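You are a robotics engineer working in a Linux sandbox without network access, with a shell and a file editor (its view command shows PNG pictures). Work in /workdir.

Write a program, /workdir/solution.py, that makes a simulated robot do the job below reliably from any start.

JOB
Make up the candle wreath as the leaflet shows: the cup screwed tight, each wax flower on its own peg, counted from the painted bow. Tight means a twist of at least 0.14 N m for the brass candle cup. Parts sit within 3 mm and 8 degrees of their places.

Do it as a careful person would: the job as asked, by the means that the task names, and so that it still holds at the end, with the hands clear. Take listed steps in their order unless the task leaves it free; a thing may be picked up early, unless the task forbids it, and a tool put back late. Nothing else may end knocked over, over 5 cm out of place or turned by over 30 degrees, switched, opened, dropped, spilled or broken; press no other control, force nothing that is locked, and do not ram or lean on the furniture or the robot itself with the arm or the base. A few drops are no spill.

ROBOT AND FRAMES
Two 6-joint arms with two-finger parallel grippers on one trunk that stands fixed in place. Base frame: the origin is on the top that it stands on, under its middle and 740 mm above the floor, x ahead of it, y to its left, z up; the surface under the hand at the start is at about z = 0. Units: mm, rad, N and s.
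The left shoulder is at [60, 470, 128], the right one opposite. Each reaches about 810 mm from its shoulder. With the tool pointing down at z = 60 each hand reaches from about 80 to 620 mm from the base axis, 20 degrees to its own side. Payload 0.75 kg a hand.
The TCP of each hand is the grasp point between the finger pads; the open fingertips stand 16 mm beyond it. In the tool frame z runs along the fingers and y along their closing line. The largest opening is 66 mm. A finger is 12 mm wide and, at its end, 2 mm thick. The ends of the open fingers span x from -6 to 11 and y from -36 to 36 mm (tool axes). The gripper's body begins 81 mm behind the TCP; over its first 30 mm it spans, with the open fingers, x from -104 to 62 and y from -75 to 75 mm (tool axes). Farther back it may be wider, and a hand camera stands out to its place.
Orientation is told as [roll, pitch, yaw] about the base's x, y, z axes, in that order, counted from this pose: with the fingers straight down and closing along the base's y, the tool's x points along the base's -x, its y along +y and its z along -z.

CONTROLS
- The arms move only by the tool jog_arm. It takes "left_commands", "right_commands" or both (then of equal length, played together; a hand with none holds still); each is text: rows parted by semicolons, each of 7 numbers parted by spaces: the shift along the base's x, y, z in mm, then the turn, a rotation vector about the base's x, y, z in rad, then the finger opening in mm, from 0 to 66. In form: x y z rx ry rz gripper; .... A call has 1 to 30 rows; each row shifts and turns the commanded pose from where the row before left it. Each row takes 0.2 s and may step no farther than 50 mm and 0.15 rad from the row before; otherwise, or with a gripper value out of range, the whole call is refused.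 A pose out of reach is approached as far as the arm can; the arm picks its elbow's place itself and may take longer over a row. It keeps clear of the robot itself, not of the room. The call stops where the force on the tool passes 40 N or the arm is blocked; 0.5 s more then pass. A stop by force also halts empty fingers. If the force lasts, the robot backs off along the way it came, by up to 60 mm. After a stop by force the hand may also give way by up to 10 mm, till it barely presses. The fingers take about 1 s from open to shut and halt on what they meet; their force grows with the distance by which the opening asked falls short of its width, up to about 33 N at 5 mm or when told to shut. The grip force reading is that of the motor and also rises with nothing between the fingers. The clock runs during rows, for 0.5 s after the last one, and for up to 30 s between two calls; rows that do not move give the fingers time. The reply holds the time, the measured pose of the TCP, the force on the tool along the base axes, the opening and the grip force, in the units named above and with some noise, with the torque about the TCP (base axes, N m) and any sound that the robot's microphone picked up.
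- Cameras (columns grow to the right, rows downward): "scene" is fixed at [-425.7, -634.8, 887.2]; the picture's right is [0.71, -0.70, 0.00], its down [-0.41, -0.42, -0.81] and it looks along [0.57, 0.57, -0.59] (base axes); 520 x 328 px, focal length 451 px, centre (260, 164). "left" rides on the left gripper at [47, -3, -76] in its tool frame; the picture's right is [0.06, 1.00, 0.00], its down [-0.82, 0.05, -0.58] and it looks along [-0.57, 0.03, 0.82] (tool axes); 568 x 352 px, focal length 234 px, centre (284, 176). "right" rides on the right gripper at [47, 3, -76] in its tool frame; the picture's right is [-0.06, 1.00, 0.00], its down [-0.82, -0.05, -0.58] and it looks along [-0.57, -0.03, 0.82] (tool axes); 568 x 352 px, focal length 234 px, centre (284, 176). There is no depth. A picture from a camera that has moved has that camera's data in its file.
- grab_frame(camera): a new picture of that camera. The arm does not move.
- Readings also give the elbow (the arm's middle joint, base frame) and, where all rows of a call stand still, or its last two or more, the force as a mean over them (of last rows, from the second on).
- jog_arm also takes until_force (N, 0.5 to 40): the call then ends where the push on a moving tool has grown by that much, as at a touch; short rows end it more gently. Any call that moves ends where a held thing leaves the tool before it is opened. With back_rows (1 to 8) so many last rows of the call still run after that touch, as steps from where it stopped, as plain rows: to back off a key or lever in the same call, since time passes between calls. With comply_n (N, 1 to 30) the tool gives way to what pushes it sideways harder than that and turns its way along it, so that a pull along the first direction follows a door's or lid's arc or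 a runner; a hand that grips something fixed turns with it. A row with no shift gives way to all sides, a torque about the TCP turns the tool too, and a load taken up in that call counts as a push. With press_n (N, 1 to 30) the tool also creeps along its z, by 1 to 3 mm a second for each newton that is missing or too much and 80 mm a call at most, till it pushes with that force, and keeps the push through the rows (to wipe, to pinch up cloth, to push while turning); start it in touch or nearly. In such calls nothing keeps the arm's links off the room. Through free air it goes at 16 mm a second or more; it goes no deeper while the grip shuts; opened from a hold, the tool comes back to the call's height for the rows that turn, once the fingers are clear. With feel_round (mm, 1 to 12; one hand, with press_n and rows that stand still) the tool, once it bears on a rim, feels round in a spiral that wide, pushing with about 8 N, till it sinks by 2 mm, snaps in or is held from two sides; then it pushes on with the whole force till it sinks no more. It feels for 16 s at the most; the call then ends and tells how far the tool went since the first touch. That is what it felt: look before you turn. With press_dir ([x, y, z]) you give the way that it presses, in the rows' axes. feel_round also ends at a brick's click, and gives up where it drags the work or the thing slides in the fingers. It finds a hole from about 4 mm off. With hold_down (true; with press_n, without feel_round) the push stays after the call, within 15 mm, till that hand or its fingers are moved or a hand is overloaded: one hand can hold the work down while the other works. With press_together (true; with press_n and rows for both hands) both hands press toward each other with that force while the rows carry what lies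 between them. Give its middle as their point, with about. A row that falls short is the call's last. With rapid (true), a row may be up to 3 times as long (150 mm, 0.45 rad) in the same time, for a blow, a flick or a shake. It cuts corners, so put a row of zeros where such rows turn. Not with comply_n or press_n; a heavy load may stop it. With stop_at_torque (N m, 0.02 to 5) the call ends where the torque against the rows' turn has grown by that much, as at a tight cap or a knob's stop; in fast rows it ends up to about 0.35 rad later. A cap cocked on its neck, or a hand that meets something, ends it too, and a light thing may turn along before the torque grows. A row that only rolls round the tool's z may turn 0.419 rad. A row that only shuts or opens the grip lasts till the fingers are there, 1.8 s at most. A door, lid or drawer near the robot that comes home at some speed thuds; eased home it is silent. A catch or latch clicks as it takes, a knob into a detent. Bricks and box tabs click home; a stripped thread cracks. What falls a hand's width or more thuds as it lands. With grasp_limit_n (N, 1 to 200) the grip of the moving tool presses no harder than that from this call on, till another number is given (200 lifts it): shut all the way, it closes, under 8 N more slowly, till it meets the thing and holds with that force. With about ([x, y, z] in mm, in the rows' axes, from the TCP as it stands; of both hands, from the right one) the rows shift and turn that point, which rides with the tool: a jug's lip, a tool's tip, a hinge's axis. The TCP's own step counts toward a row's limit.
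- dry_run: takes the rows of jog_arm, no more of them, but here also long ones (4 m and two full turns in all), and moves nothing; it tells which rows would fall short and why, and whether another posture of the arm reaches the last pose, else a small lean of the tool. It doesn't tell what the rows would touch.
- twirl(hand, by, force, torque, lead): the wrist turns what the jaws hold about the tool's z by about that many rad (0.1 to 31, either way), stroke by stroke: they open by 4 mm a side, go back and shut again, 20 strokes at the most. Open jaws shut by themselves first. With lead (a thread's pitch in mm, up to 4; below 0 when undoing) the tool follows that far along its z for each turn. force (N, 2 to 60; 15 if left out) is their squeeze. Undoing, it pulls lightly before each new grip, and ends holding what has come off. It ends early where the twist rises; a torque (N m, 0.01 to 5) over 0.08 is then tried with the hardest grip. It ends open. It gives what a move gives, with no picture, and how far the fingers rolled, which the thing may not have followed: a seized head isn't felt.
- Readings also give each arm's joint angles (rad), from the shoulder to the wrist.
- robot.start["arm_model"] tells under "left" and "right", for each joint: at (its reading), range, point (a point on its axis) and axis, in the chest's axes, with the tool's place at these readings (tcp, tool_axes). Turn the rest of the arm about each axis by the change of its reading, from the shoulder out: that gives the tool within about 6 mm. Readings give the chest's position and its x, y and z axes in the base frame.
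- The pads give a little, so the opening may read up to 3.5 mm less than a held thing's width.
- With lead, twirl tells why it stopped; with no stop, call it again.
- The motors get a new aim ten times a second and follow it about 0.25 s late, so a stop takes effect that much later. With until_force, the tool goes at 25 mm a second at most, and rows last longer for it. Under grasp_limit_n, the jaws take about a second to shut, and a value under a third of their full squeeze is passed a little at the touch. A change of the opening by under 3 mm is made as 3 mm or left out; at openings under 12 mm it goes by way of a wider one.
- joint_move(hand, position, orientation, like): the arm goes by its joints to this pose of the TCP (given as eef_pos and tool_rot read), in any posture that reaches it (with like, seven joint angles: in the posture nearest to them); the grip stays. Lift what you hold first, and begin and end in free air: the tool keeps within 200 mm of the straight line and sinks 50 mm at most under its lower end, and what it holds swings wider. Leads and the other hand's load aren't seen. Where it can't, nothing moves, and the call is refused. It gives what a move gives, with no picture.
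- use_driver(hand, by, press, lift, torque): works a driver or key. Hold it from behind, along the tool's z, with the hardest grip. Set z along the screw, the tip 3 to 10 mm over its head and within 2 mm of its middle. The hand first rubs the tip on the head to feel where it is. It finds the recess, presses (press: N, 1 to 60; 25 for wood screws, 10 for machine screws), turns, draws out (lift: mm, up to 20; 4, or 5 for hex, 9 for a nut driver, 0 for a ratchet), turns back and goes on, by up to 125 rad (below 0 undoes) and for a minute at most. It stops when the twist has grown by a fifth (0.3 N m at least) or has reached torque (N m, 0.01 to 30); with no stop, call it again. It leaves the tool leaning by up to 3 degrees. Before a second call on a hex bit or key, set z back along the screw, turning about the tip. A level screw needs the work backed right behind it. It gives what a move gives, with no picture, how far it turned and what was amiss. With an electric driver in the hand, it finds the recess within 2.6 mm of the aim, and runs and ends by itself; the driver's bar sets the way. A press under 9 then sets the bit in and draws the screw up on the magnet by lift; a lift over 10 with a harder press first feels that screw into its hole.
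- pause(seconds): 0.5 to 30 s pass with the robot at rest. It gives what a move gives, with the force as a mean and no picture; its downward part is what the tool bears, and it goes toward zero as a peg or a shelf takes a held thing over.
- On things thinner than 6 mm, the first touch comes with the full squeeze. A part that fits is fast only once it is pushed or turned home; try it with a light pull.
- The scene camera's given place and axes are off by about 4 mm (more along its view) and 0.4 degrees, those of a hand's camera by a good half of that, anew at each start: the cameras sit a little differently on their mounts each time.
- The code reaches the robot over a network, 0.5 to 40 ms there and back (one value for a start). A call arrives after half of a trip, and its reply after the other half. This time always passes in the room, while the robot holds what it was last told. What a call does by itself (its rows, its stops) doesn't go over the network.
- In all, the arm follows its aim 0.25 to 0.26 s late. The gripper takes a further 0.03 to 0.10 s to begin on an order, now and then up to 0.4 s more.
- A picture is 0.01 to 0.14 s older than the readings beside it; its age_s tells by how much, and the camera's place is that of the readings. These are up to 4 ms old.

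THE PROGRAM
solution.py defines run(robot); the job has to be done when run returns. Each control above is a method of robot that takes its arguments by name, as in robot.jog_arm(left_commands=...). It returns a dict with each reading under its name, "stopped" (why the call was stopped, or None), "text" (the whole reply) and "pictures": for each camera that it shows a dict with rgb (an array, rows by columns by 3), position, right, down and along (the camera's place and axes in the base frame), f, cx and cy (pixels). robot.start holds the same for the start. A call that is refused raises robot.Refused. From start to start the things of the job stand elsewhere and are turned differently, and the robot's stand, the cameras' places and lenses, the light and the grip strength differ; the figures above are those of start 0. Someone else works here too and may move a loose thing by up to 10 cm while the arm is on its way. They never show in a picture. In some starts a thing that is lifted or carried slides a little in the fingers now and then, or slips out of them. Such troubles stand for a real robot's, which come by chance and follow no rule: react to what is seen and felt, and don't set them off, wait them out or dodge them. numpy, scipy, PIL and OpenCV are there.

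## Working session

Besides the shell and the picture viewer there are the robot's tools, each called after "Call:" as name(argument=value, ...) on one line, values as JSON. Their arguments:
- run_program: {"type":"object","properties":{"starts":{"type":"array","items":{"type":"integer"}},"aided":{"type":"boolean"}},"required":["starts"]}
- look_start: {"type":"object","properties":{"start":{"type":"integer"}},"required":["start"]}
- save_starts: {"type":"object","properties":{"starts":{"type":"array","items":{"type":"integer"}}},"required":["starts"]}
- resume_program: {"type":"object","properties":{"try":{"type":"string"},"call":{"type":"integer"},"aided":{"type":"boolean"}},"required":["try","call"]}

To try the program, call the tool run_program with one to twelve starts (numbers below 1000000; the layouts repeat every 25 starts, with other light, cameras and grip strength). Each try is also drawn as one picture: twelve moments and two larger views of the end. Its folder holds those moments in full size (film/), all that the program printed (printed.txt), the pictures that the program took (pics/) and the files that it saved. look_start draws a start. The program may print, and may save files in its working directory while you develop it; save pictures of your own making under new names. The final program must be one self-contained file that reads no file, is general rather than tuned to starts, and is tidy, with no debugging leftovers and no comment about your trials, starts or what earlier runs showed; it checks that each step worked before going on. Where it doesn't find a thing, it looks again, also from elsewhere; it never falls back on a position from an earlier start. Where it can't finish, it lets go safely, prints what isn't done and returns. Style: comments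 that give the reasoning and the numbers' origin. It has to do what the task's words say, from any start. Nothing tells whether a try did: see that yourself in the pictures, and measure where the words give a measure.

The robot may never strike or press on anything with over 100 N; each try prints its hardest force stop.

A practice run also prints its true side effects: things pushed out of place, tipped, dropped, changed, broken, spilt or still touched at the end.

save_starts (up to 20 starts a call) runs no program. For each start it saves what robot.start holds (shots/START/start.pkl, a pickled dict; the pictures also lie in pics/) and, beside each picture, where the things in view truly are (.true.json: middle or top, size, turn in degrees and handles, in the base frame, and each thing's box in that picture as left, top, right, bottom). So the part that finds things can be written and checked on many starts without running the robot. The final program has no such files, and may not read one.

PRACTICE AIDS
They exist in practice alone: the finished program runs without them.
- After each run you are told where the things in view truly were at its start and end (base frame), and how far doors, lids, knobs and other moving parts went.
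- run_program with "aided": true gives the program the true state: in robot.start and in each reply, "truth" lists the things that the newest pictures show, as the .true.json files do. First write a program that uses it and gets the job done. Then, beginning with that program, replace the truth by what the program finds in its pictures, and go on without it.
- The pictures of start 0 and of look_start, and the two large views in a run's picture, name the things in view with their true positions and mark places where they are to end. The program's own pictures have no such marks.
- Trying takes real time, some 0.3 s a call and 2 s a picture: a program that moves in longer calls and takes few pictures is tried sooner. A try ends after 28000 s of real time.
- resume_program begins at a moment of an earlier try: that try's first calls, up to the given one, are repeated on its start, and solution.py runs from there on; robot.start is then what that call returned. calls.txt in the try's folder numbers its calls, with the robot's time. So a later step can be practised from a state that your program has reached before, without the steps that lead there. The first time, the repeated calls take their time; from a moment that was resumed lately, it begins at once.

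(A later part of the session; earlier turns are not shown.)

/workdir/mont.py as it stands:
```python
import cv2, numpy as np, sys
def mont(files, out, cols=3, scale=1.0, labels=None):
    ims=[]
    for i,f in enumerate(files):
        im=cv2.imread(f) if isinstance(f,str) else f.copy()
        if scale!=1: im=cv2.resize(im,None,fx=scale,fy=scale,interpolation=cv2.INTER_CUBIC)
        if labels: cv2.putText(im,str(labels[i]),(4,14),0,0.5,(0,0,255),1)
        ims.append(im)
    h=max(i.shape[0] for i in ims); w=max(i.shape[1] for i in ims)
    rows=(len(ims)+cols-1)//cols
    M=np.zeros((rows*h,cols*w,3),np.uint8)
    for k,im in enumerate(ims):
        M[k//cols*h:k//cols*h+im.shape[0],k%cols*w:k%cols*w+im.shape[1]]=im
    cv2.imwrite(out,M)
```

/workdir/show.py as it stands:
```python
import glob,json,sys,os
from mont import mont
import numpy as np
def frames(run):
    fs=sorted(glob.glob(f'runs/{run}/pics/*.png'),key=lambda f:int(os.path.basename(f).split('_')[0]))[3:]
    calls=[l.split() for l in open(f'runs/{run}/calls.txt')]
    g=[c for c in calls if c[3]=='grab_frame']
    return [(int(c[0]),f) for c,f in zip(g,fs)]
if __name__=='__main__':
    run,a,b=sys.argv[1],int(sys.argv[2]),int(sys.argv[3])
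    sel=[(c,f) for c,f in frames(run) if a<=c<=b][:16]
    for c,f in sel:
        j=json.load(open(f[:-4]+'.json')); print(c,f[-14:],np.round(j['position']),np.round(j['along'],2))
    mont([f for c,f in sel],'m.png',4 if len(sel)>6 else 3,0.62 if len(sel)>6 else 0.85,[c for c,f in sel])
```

```bash
cd /workdir && for s in 4 6 7; do echo == $s; cat runs/059_start$s/printed.txt | cut -c1-200 | head -50; ls runs/059_start$s; wc -l runs/059_start$s/calls.txt; done; cat exp_drop2.py; cat exp_base.py
```

```text
== 4
DROP candle at call 688
candle in the cup: slipped out
candle in the cup: the candle isn't where it was
candle in the cup: not on its seat: drip ring on the cup
drip ring on the cup: the drip ring isn't where it was
drip ring on the cup: the drip ring isn't where it was
drip ring on the cup: the drip ring isn't where it was
drip ring on the cup: the drip ring isn't where it was
candle in the cup: the candle isn't where it was
drip ring on the cup: the drip ring has fallen over
drip ring on the cup: the fingers met something on their way down to the drip ring
candle in the cup: the candle isn't where it was
candle in the cup: the candle isn't where it was
drip ring on the cup: the drip ring has fallen over
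drip ring on the cup: the fingers met something on their way down to the drip ring
candle in the cup: the candle isn't where it was
candle in the cup: the candle isn't where it was
drip ring on the cup: the drip ring has fallen over
drip ring on the cup: the fingers met something on their way down to the drip ring
candle in the cup: the candle isn't where it was
candle in the cup: the candle isn't where it was
drip ring on the cup: the drip ring has fallen over
drip ring on the cup: the fingers met something on their way down to the drip ring
candle in the cup: the candle isn't where it was
Not done: drip ring on the cup; candle in the cup
calls.txt
film
film.png
log.pkl
log.txt
pics
printed.txt
solution.py
1008 runs/059_start4/calls.txt
== 6
DROP candle at call 695
candle in the cup: slipped out
candle in the cup: the candle has fallen over
candle in the cup: stopped in row 1 (left hand): the force on the tool passed its limit at 40 N (the readings are from after the stop); the commanded pose is now the measured one
candle in the cup: the candle isn't where it was
candle in the cup: the candle isn't where it was
candle in the cup: the candle isn't where it was
candle in the cup: the candle isn't where it was
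candle in the cup: the candle isn't where it was
candle in the cup: the candle isn't where it was
candle in the cup: the candle isn't where it was
candle in the cup: the candle isn't where it was
candle in the cup: the candle has fallen over
candle in the cup: the fingers met something on their way down to the candle
Not done: candle in the cup
calls.txt
film
film.png
log.pkl
log.txt
pics
printed.txt
solution.py
879 runs/059_start6/calls.txt
== 7
DROP candle at call 644
candle in the cup: slipped out
candle in the cup: not on its seat: succulent on peg 5
succulent on peg 5: no hand can take the succulent to its seat
succulent on peg 5: there is no room to set the succulent down
succulent on peg 5: not on its seat: drip ring on the cup
succulent on peg 5: not on its seat: rose on peg 6
drip ring on the cup: the drip ring has fallen over
drip ring on the cup: the drip ring has fallen over
drip ring on the cup: the fingers met something on their way down to the drip ring
candle in the cup: the candle isn't where it was
drip ring on the cup: the drip ring has fallen over
drip ring on the cup: the fingers met something on their way down to the drip ring
candle in the cup: the candle isn't where it was
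rose on peg 6: the rose has fallen over
candle in the cup: the candle isn't where it was
rose on peg 6: no hand can take the rose to its seat
drip ring on the cup: the drip ring isn't where it was
candle in the cup: the candle isn't where it was
rose on peg 6: no hand can take the rose to its seat
drip ring on the cup: the drip ring isn't where it was
out of calls
Traceback (most recent call last):
  File "solution.py", line 1990, in run
    try: experiment(x)
         ~~~~~~~~~~^^^
  File "solution.py", line 2031, in experiment
    x.finish()
    ~~~~~~~~^^
  File "solution.py", line 1907, in finish
    self.put_aside(arm, (arm, arm.load.planned))
    ~~~~~~~~~~~~~~^^^^^^^^^^^^^^^^^^^^^^^^^^^^^^
  File "solution.py", line 1735, in put_aside
    view, yaw = self.bring(arm, part.foot, part, self.room.cruise)
                ~~~~~~~~~~^^^^^^^^^^^^^^^^^^^^^^^^^^^^^^^^^^^^^^^^
  File "solution.py", line 1650, in bring
    return self.look(arm), yaw
           ~~~~~~~~~^^^^^
  File "solution.py", line 2021, in look
    if x.robot.n>1040: raise Out()
                       ^^^^^^^^^^^
<run_path>.Out
calls.txt
film
film.png
log.pkl
log.txt
pics
printed.txt
solution.py
1052 runs/059_start7/calls.txt

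STATE={'dropped':False}
class Out(Exception): pass
def sight_seat(x,arm,seat,rise):
    r=Job.sight_seat(x,arm,seat,rise)
    if seat is x.victim and not STATE['dropped']:
        STATE['dropped']=True; print('DROP',seat.kind.name,'at call',x.robot.n)
        arm.grip(OPEN); arm.jog([STILL]*5); arm.opening=0; arm.jog([STILL]); raise Setback('slipped out')
    return r
Exp.sight_seat=sight_seat
def look(x,arm,_l=Exp.look):
    if x.robot.n>1040: raise Out()
    return _l(x,arm)
Exp.look=look
def experiment(x):
    b=true_board(x.robot.truth); x.victim=RING_SEAT if round(b[0])%3==0 else CANDLE_SEAT
    if round(b[0])==354:
        x.prepare(); x.fetch(CUP_SEAT); arm=next(a for a in x.arms if a.load); x.deliver(arm)
        x.regrip(arm,-1.0); arm.move(shifted(arm.pose,UP*3)); arm.jog([arm.roll(0.06)]*16); arm.grip(OPEN); x.review(); x.finish(); return
    try: x.work()
    except Out: print('out of calls')
    x.finish()

import pickle, traceback, sys
np.set_printoptions(precision=2,suppress=True,linewidth=190,threshold=100000)
class Spy:
    def __init__(s,robot): s.r=robot; s.start=robot.start; s.Refused=robot.Refused; s.truth=robot.start.get('truth'); s.n=0; s.t=0; s.known={}; s.pic=None
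    def __getattr__(s,name):
        def call(**kw):
            r=getattr(s.r,name)(**kw); s.n+=1; s.t=r.get('t',s.t)
            if name=='grab_frame': s.truth=r.get('truth'); s.pic=r['pictures'][kw['camera']]
            else:
                odd=[l for l in r['text'].split('\n') if not l.startswith(('t:','left_','right_','chest','left joints','right joints','every row'))]
                if odd or r['stopped']: LOG.write(f"   # {s.n} {name} {r.get('t')} {r['stopped']} {odd}\n")
            return r
        return call
def true_leaflet(T):
    t=[t for t in T if 'leaflet' in t['name']]
    if not t: return None
    t=t[0]; P=level_pose(*t['centre'][:2],np.radians(t['yaw']+90)); return shifted(P,-96*P[:3,0])
def true_board(T):
    t=[t for t in T if 'board' in t['name']]
    return np.r_[t[0]['centre'][:2],np.radians(t[0]['yaw']-90)] if t else None
def true_kind(t):
    for k in KINDS[::-1]:
        if t['name'].endswith(k.name): return k
def fmt(w):
    return f'{w:.2f}' if isinstance(w,(float,np.floating)) else str(w)
class Exp(Job):
    def __init__(s,robot):
        Job.__init__(s,Spy(robot)); s.log=[]; s.tag=''
    def note(s,*w):
        LOG.write(f'{s.robot.n:4d} {s.robot.t:6.1f} v{len(s.log)-1} '+' '.join(map(fmt,w))+'\n'); LOG.flush()
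        if s.log: s.log[-1]['tag']+=' '+str(w[0])
        if w[0] in ('stroke','regrip','tighten') and AIDED:
            a=[a for a in s.arms if not a.parked][0]
            if w[0]!='regrip': s.robot.grab_frame(camera=a.hand)
            s.tell('cup','board')
        if w[0] in ('hover','slide','held','firm') and AIDED and any(a.load for a in s.arms):
            a=[a for a in s.arms if a.load][0]
            if w[0] in('hover','firm'): s.robot.grab_frame(camera=a.hand)
            s.judge(a)
    def judge(s,a):
        k=a.load.kind; p=carry(a.pose,a.load.foot); t=s.true(k.name,p); b=true_board(s.robot.truth)
        if t is None or b is None: return
        c=np.array(t['centre']); d=min([c-carry(level_pose(*b,20),q.place) for q in SEATS if q.kind is k],key=flat)
        LOG.write(f"          truth: off seat {d[:2]} foot z {t['foot_top_z'][0]} (est {p[2]:.1f}) tilt {t['tilt']} board {b*[1,1,57.3]} F {a.reply[a.hand+'_force']}\n")
    def record(s,hand,**kw):
        p=dict(s.robot.pic); p['rgb']=cv2.imencode('.png',np.asarray(p['rgb']))[1]
        s.log.append(dict(tag=s.tag,hand=hand,pic=p,truth=s.robot.truth,state=s.calibration.state.copy(),t=s.robot.t,n=s.robot.n,board=s.room.board,leaflet=s.room.leaflet,
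            fitted=[SEATS.index(q) for q in s.room.fitted],loose=[(q.kind.name,q.foot,q.credit) for q in s.room.loose],**kw))
    def look(s,arm):
        v=Job.look(s,arm); L=arm.load
        s.record(arm.hand,joints=arm.joints.copy(),width=arm.width,pose=v.pose.copy(),tool=arm.pose,reading=arm.reading.copy(),angles=arm.reply[arm.hand+'_joint angles'],load=L and dict(kind=L.kind.name,foot=L.foot,lean=L.lean,outline=L.outline)); return v
    def glance(s):
        try: return Job.glance(s)
        finally: s.record('scene')
    def true(s,n,near=None):
        T=[t for t in s.robot.truth or [] if t['name'].endswith(n)]
        if near is not None: T.sort(key=lambda t:flat(np.array(t['centre'][:2])-near[:2]))
        return T[0] if T else None
    def show(s,a,*msg):
        s.note(*msg,'p',a.pose[:3,3],'q6',a.joints[5],'F',a.reply[a.hand+'_force'],'M',a.reply[a.hand+'_wrist_torque'],'w',a.width,a.reply[a.hand+'_grasp_force'])
    def tell(s,*names,near=None):
        T=[(n,s.true(n,near)) for n in names]
        LOG.write('          truth '+' '.join(f"{n} {t['centre']} yaw {t['yaw']} tilt {t['tilt']} z {t['foot_top_z'][0]}" for n,t in T if t)+'\n')
def run(robot):
    global LOG,AIDED
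    LOG=open('log.txt','w'); AIDED='truth' in robot.start
    x=Exp(robot)
    try: experiment(x)
    except Exception: traceback.print_exc(file=sys.stdout)
    LOG.close()
    pickle.dump(dict(start=robot.start,log=x.log,extra=getattr(x,'extra',None),state=x.calibration.state,spread=x.calibration.spread),open('log.pkl','wb'))
TRACE=False
_jog=Arm.jog
def traced(a,rows,**o):
    q0=a.joints.copy(); pt=a.load.foot if a.load else np.zeros(3); p0=carry(a.pose,pt)
    try: _jog(a,rows,**o)
    finally: LOG.write(f"      j{len(rows):2d} {o.get('press_n','-')} asked {np.round(np.sum(rows,0)[:3],1)} got {np.round(carry(a.pose,pt)-p0,1)} z {carry(a.pose,pt)[2]:.1f} dq {np.round((a.joints-q0)*1e3).astype(int)} F {np.round(a.reply[a.hand+'_force']).astype(int)} w {a.width}\n")
Arm.jog=traced
def verdict(x):
    a=x.looker(x.room.board[:3,3]); x.review(); T=x.robot.truth; b=true_board(T); out=[]
    for seat in SEATS:
        f=carry(level_pose(*b,20),seat.place); t=x.true(seat.kind.name,f)
        if t is None: out.append((99,99,99,seat.name)); continue
        z={CUP_SEAT:20,RING_SEAT:46,CANDLE_SEAT:34.5}.get(seat,20)
        out.append((flat(np.array(t['centre'])-f),abs(t['foot_top_z'][0]-z),t['tilt'],seat.name))
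    m=np.max([o[:3] for o in out],0); s=f"VERDICT off {m[0]:.1f} z {m[1]:.1f} tilt {m[2]:.0f} "+str([o[3] for o in out if o[0]>2.5 or o[1]>1.5 or o[2]>4][:3])
    print(s); LOG.write(s+'\n')
```

View /workdir/runs/059_start4/film.png

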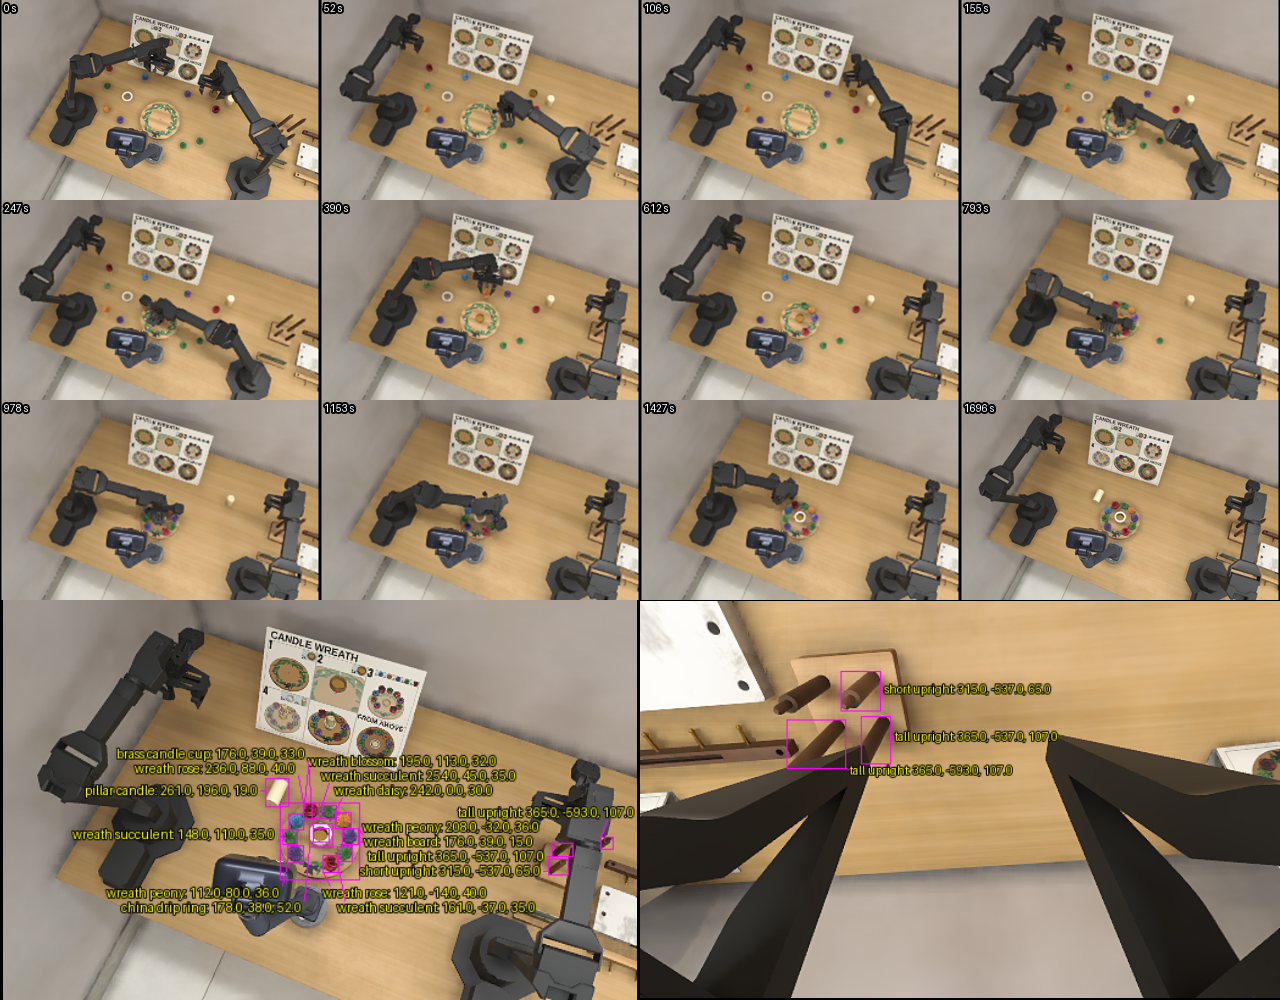

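View /workdir/runs/059_start6/film.png

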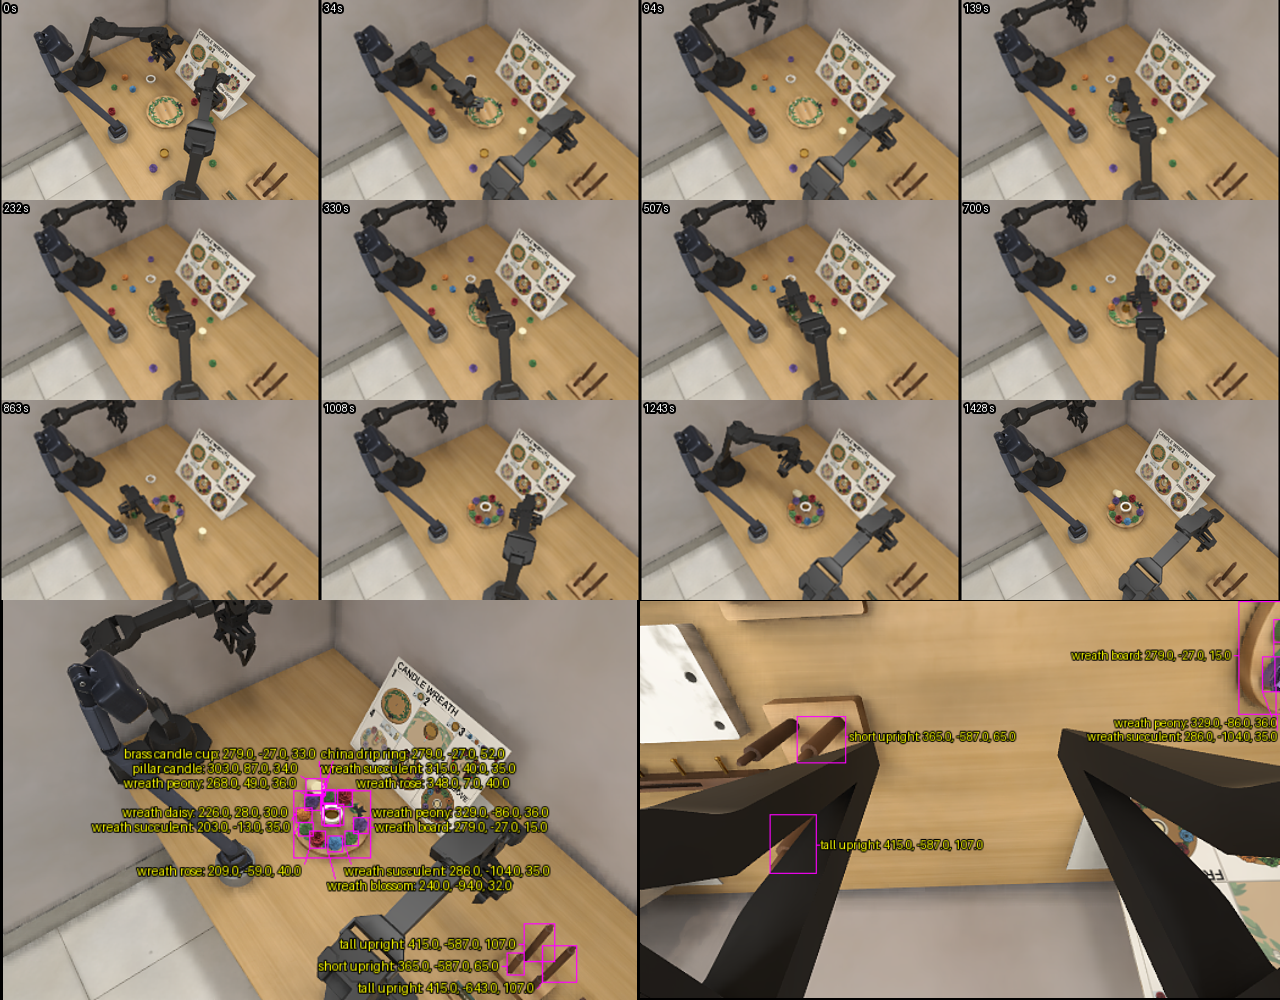

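```bash
cd /workdir && python3 show.py 059_start4 686 745 && cp m.png m4.png && python3 show.py 059_start6 693 760 && cp m.png m6.png
```

```text
688 /742_right.png [150.  57. 216.] [ 0.65 -0.17 -0.74]
694 /748_right.png [139.  80. 288.] [ 0.18 -0.2  -0.96]
696 /751_right.png [ 37. -52. 259.] [ 0.56  0.33 -0.76]
698 /753_right.png [228. -93. 348.] [ 0.06  0.31 -0.95]
700 /755_right.png [ 58. -46. 329.] [ 0.39  0.13 -0.91]
702 /757_right.png [ 50. 110. 216.] [ 0.27 -0.53 -0.8 ]
704 /759_right.png [ 78. -40. 280.] [ 0.21  0.3  -0.93]
706 /761_right.png [156.   5. 251.] [-0.15  0.18 -0.97]
708 /763_right.png [153.  96. 291.] [-0.14 -0.19 -0.97]
710 /765_right.png [214.  76. 310.] [-0.07 -0.07 -1.  ]
713 /768_right.png [138.  78. 297.] [ 0.18 -0.19 -0.97]
716 /771_right.png [210.  74. 312.] [-0.06 -0.06 -1.  ]
718 /773_right.png [245. -82. 411.] [-0.15  0.18 -0.97]
720 /775_right.png [ 98. -49. 407.] [-0.21  0.13 -0.97]
723 /779_right.png [175. 104. 275.] [ 0.11 -0.33 -0.94]
725 /781_right.png [115. -15. 286.] [ 0.39  0.12 -0.91]
693 /747_right.png [ 291. -281.  125.] [ 0.49  0.37 -0.79]
695 /749_right.png [259. -45. 218.] [ 0.26  0.55 -0.8 ]
701 /755_right.png [232.  -9. 300.] [ 0.14 -0.02 -0.99]
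703 /757_right.png [ 216. -110.  394.] [ 0.22  0.52 -0.83]
705 /759_right.png [ 288. -257.  399.] [ 0.01  0.37 -0.93]
709 s/763_left.png [388.  92. 253.] [-0.34  0.1  -0.94]
711 s/766_left.png [309. 302. 191.] [-0.   -0.74 -0.67]
713 s/768_left.png [167. 154. 230.] [ 0.53 -0.15 -0.83]
715 s/770_left.png [325.  36. 262.] [-0.09  0.28 -0.95]
730 s/785_left.png [228.  79. 297.] [ 0.12 -0.27 -0.95]
732 s/787_left.png [131.  43. 253.] [ 0.48 -0.22 -0.85]
734 s/789_left.png [222.  68. 402.] [ 0.24  0.15 -0.96]
736 s/791_left.png [172. 181. 406.] [ 0.27 -0.12 -0.95]
738 s/793_left.png [386.  77. 262.] [-0.35  0.08 -0.93]
740 s/795_left.png [402. 219. 224.] [-0.37 -0.49 -0.79]
742 s/798_left.png [126. 155. 197.] [ 0.69 -0.19 -0.69]
```

View /workdir/m4.png

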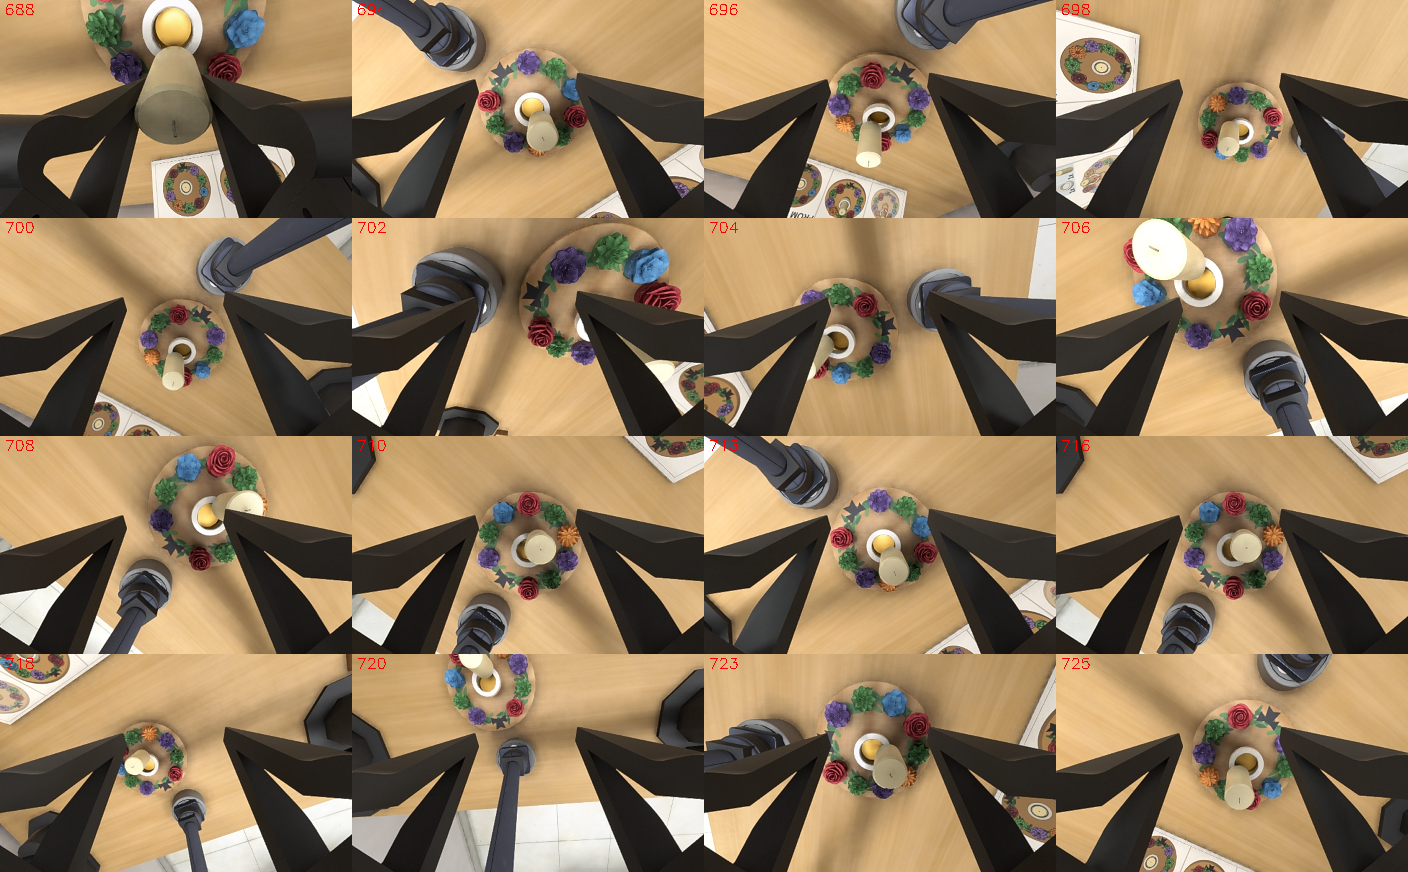

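View /workdir/m6.png

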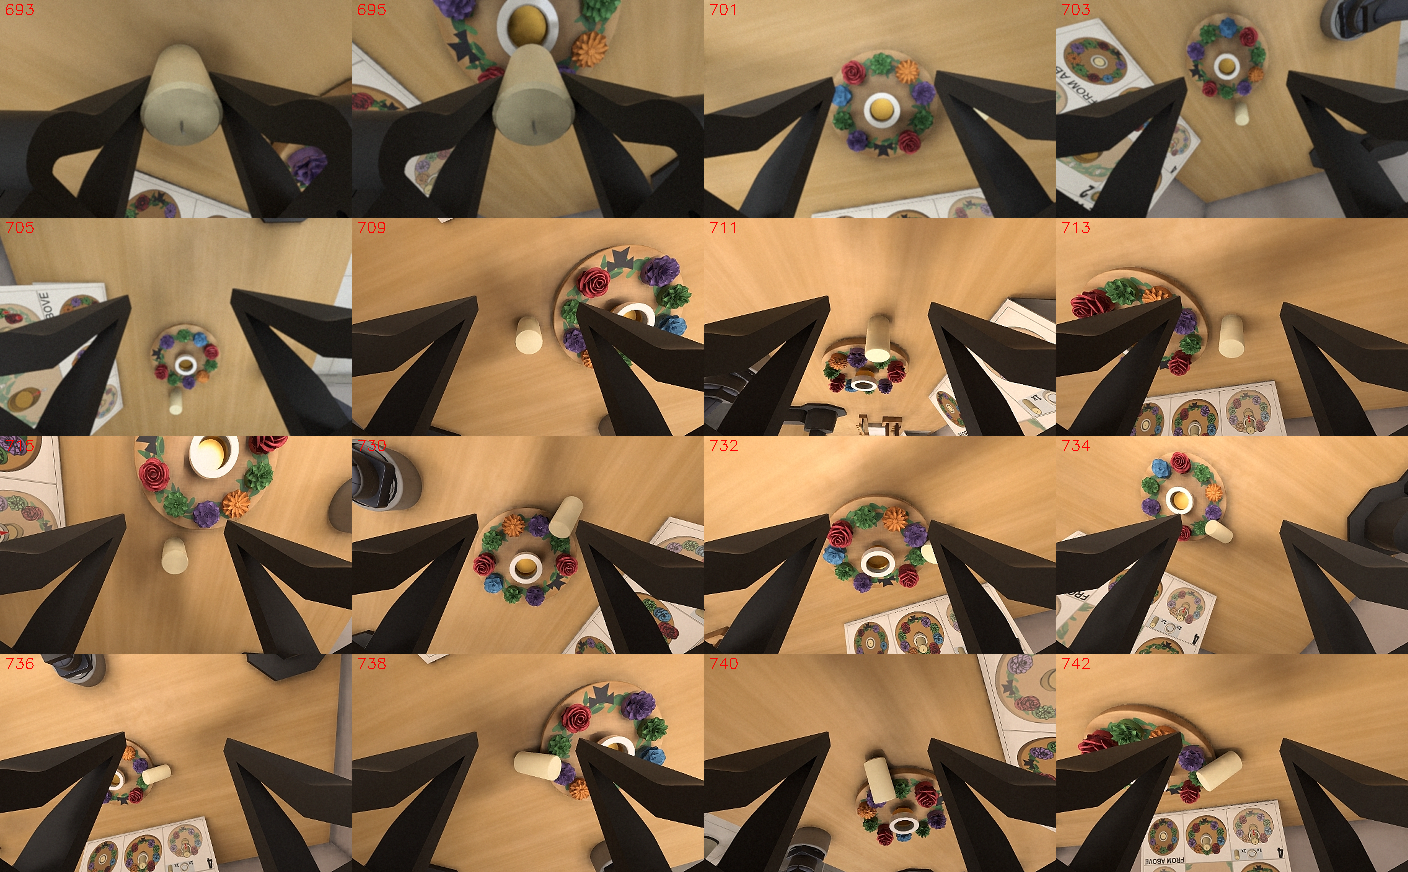

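```bash
cd /workdir && sed -n 712,732p runs/059_start6/calls.txt | cut -c1-200; grep -n -B22 -A6 "passed its limit" runs/059_start6/log.txt | cut -c1-230
```

```text
712 1065.5 s jog_arm
713 1065.5 s grab_frame
714 1069.5 s jog_arm
715 1069.5 s grab_frame
716 1076.4 s jog_arm
717 1077.3 s jog_arm
718 1078.7 s jog_arm
719 1080.0 s jog_arm
720 1081.3 s jog_arm
721 1082.6 s jog_arm
722 1083.9 s jog_arm
723 1085.2 s jog_arm
724 1086.5 s jog_arm
725 1087.2 s jog_arm
726 1087.9 s jog_arm
727 1088.9 s jog_arm
728 1089.8 s jog_arm
729 1093.4 s jog_arm
730 1093.4 s grab_frame
731 1096.5 s jog_arm
732 1096.5 s grab_frame
571-      j 5 - asked [0. 0. 0.] got [0.1 0.1 0.1] z 92.7 dq [ 0  1 -1  0  1  0] F [-6 -9 -3] w 65.9
572-      j 1 - asked [0. 0. 0.] got [ 0.5 -0.2  0. ] z 92.7 dq [ 0  0  0 -2  0  0] F [-4 -9 -3] w 0.0
573-      j 1 - asked [0. 0. 0.] got [-0.5  0.3 -0. ] z 141.5 dq [0 0 0 2 0 0] F [-4 -6  0] w 11.8
574-      j13 - asked [-43.1 -13.7  77. ] got [-40.9 -10.   64.2] z 205.7 dq [ -98   18 -178  434  314 1303] F [ 9 15  4] w 65.5
575-      j13 - asked [ -8.2 -61.5 101.1] got [ -5.9 -57.5 108.8] z 314.5 dq [  126  -179  -148  -430   226 -1303] F [ 5 12  8] w 65.5
576-      j11 - asked [  57.1 -160.1   -8.7] got [  53.6 -161.2   -0.3] z 314.3 dq [-242 -348  540 -217  -34 -781] F [5 8 6] w 65.5
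577-      j14 - asked [  14.2 -206.4  -50. ] got [   8.7 -207.9  -47.7] z 266.6 dq [-792 -467  619  206 -379  886] F [5 1 4] w 65.5
578-      j29 - asked [  68.2 -342.1  -82.9] got [  61.2 -345.2  -90.1] z 168.2 dq [-833  652 -417  166 -469 2702] F [-5  6 -1] w 65.9
579-      j17 - asked [-54.6 144.7 -39.6] got [-50.5 143.4 -41.7] z 126.4 dq [  304  -338   573  -346  -107 -1530] F [ 6 -5  1] w 65.9
580-      j18 - asked [ -99.5 -101.    22.7] got [-99.6 -98.3  26.2] z 152.7 dq [ -490   109  -236   184   225 -1868] F [-2  6 -2] w 65.9
581-      j17 - asked [109.7 -84.3  25.1] got [104.4 -86.   20.5] z 173.2 dq [  190   241  -368  -177  -115 -1716] F [-5  6 -1] w 65.9
582-      j30 - asked [ -3.7  70.7 -88.3] got [ -7.1  68.  -85.9] z 87.3 dq [  281  -168   794 -1157  -555  4491] F [ 0 -1  4] w 65.9
583-      j 2 - asked [-1.1 -3.5 10.2] got [-2.6 -0.5 -0.6] z 86.7 dq [ -5   0  -7  33   5 -51] F [-1  0 -4] w 65.9
584-      j 4 3 asked [ 1.7 -0.4  0.6] got [ 1.7 -2.9  2.9] z 89.6 dq [ -1   1   1 -39  -3  42] F [-2  1  2] w 65.9
585-      j 4 3 asked [ 0.2  1.7 -2.1] got [ 2.7  0.9 -7.4] z 82.2 dq [  0  16   8 -32 -20  57] F [0 1 3] w 65.9
586-      j 4 3 asked [-1.9  0.9 -1.2] got [-2.4  0.9 -8.6] z 73.5 dq [-1 18  4 -3  1 31] F [0 0 3] w 65.9
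587-      j 4 3 asked [ 0.   0.3 -0.3] got [-0.7 -0.1 -7.4] z 66.1 dq [  1  21   5 -31   2  41] F [1 0 3] w 65.9
588-      j 4 3 asked [ 0.6  0.4 -0.4] got [-0.5 -0.2 -7.3] z 58.8 dq [  0  20   4 -29   0  45] F [0 0 3] w 65.9
589-      j 4 3 asked [ 1.   0.5 -0.6] got [ 1.6  0.8 -7.4] z 51.4 dq [  0  18   6 -35 -13  46] F [2 0 2] w 65.9
590-      j 4 3 asked [-0.2 -0.1  0.1] got [ 0.1 -0.6 -7. ] z 44.4 dq [  0  21   3 -36  -1  36] F [1 0 3] w 65.9
591-      j 1 3 asked [-0.3  0.3 -0.4] got [-0.8  0.5 -1.4] z 43.0 dq [ -1   2   5 -11  -1  18] F [0 0 2] w 65.9
592-      j 1 3 asked [ 0.4 -0.1  0.1] got [-0.6  0.7 -2.7] z 40.3 dq [ 1  6 -2 11  1 -8] F [-1  1  3] w 65.9
593:   # 727 jog_arm 1088.9 stopped in row 1 (left hand): the force on the tool passed its limit at 40 N (the readings are from after the stop); the commanded pose is now the measured one ['stops so far: 1, the hardest at 40 N', '
594-      j 1 - asked [0. 0. 0.] got [ 0.5 -0.1 -0.2] z 40.1 dq [-3 -2  1 -4 -9 -2] F [-3  0  0] w 43.7
595-   # 728 jog_arm 1089.8 None ['stops so far: 1, the hardest at 40 N']
596-      j 1 - asked [0. 0. 0.] got [-0.2 -0.1  0.3] z 40.4 dq [ 2  1 -1  1  6  2] F [-1  1  2] w 55.9
597-   # 729 jog_arm 1093.4 None ['stops so far: 1, the hardest at 40 N']
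598-      j15 - asked [-82.8 -66.  165.6] got [-73.3 -65.3 167.7] z 208.1 dq [ -497   345 -1416  1519  1433 -2206] F [-5 12 -4] w 65.9
599-   # 731 jog_arm 1096.5 None ['stops so far: 1, the hardest at 40 N']
```

```bash
cd /workdir && cmp solution.py runs/058_start800/solution.py && echo "solution.py is the program that run 058 tried" ; for d in runs/058_start*; do echo "$d: $(tail -1 $d/printed.txt)"; done
```

```text
solution.py is the program that run 058 tried
runs/058_start800: The wreath is made up.
runs/058_start801: The wreath is made up.
runs/058_start802: The wreath is made up.
runs/058_start803: The wreath is made up.
runs/058_start804: The wreath is made up.
runs/058_start805: The wreath is made up.
runs/058_start806: The wreath is made up.
runs/058_start807: The wreath is made up.
runs/058_start808: The wreath is made up.
runs/058_start809: The wreath is made up.
runs/058_start810: The wreath is made up.
runs/058_start813: The wreath is made up.
```

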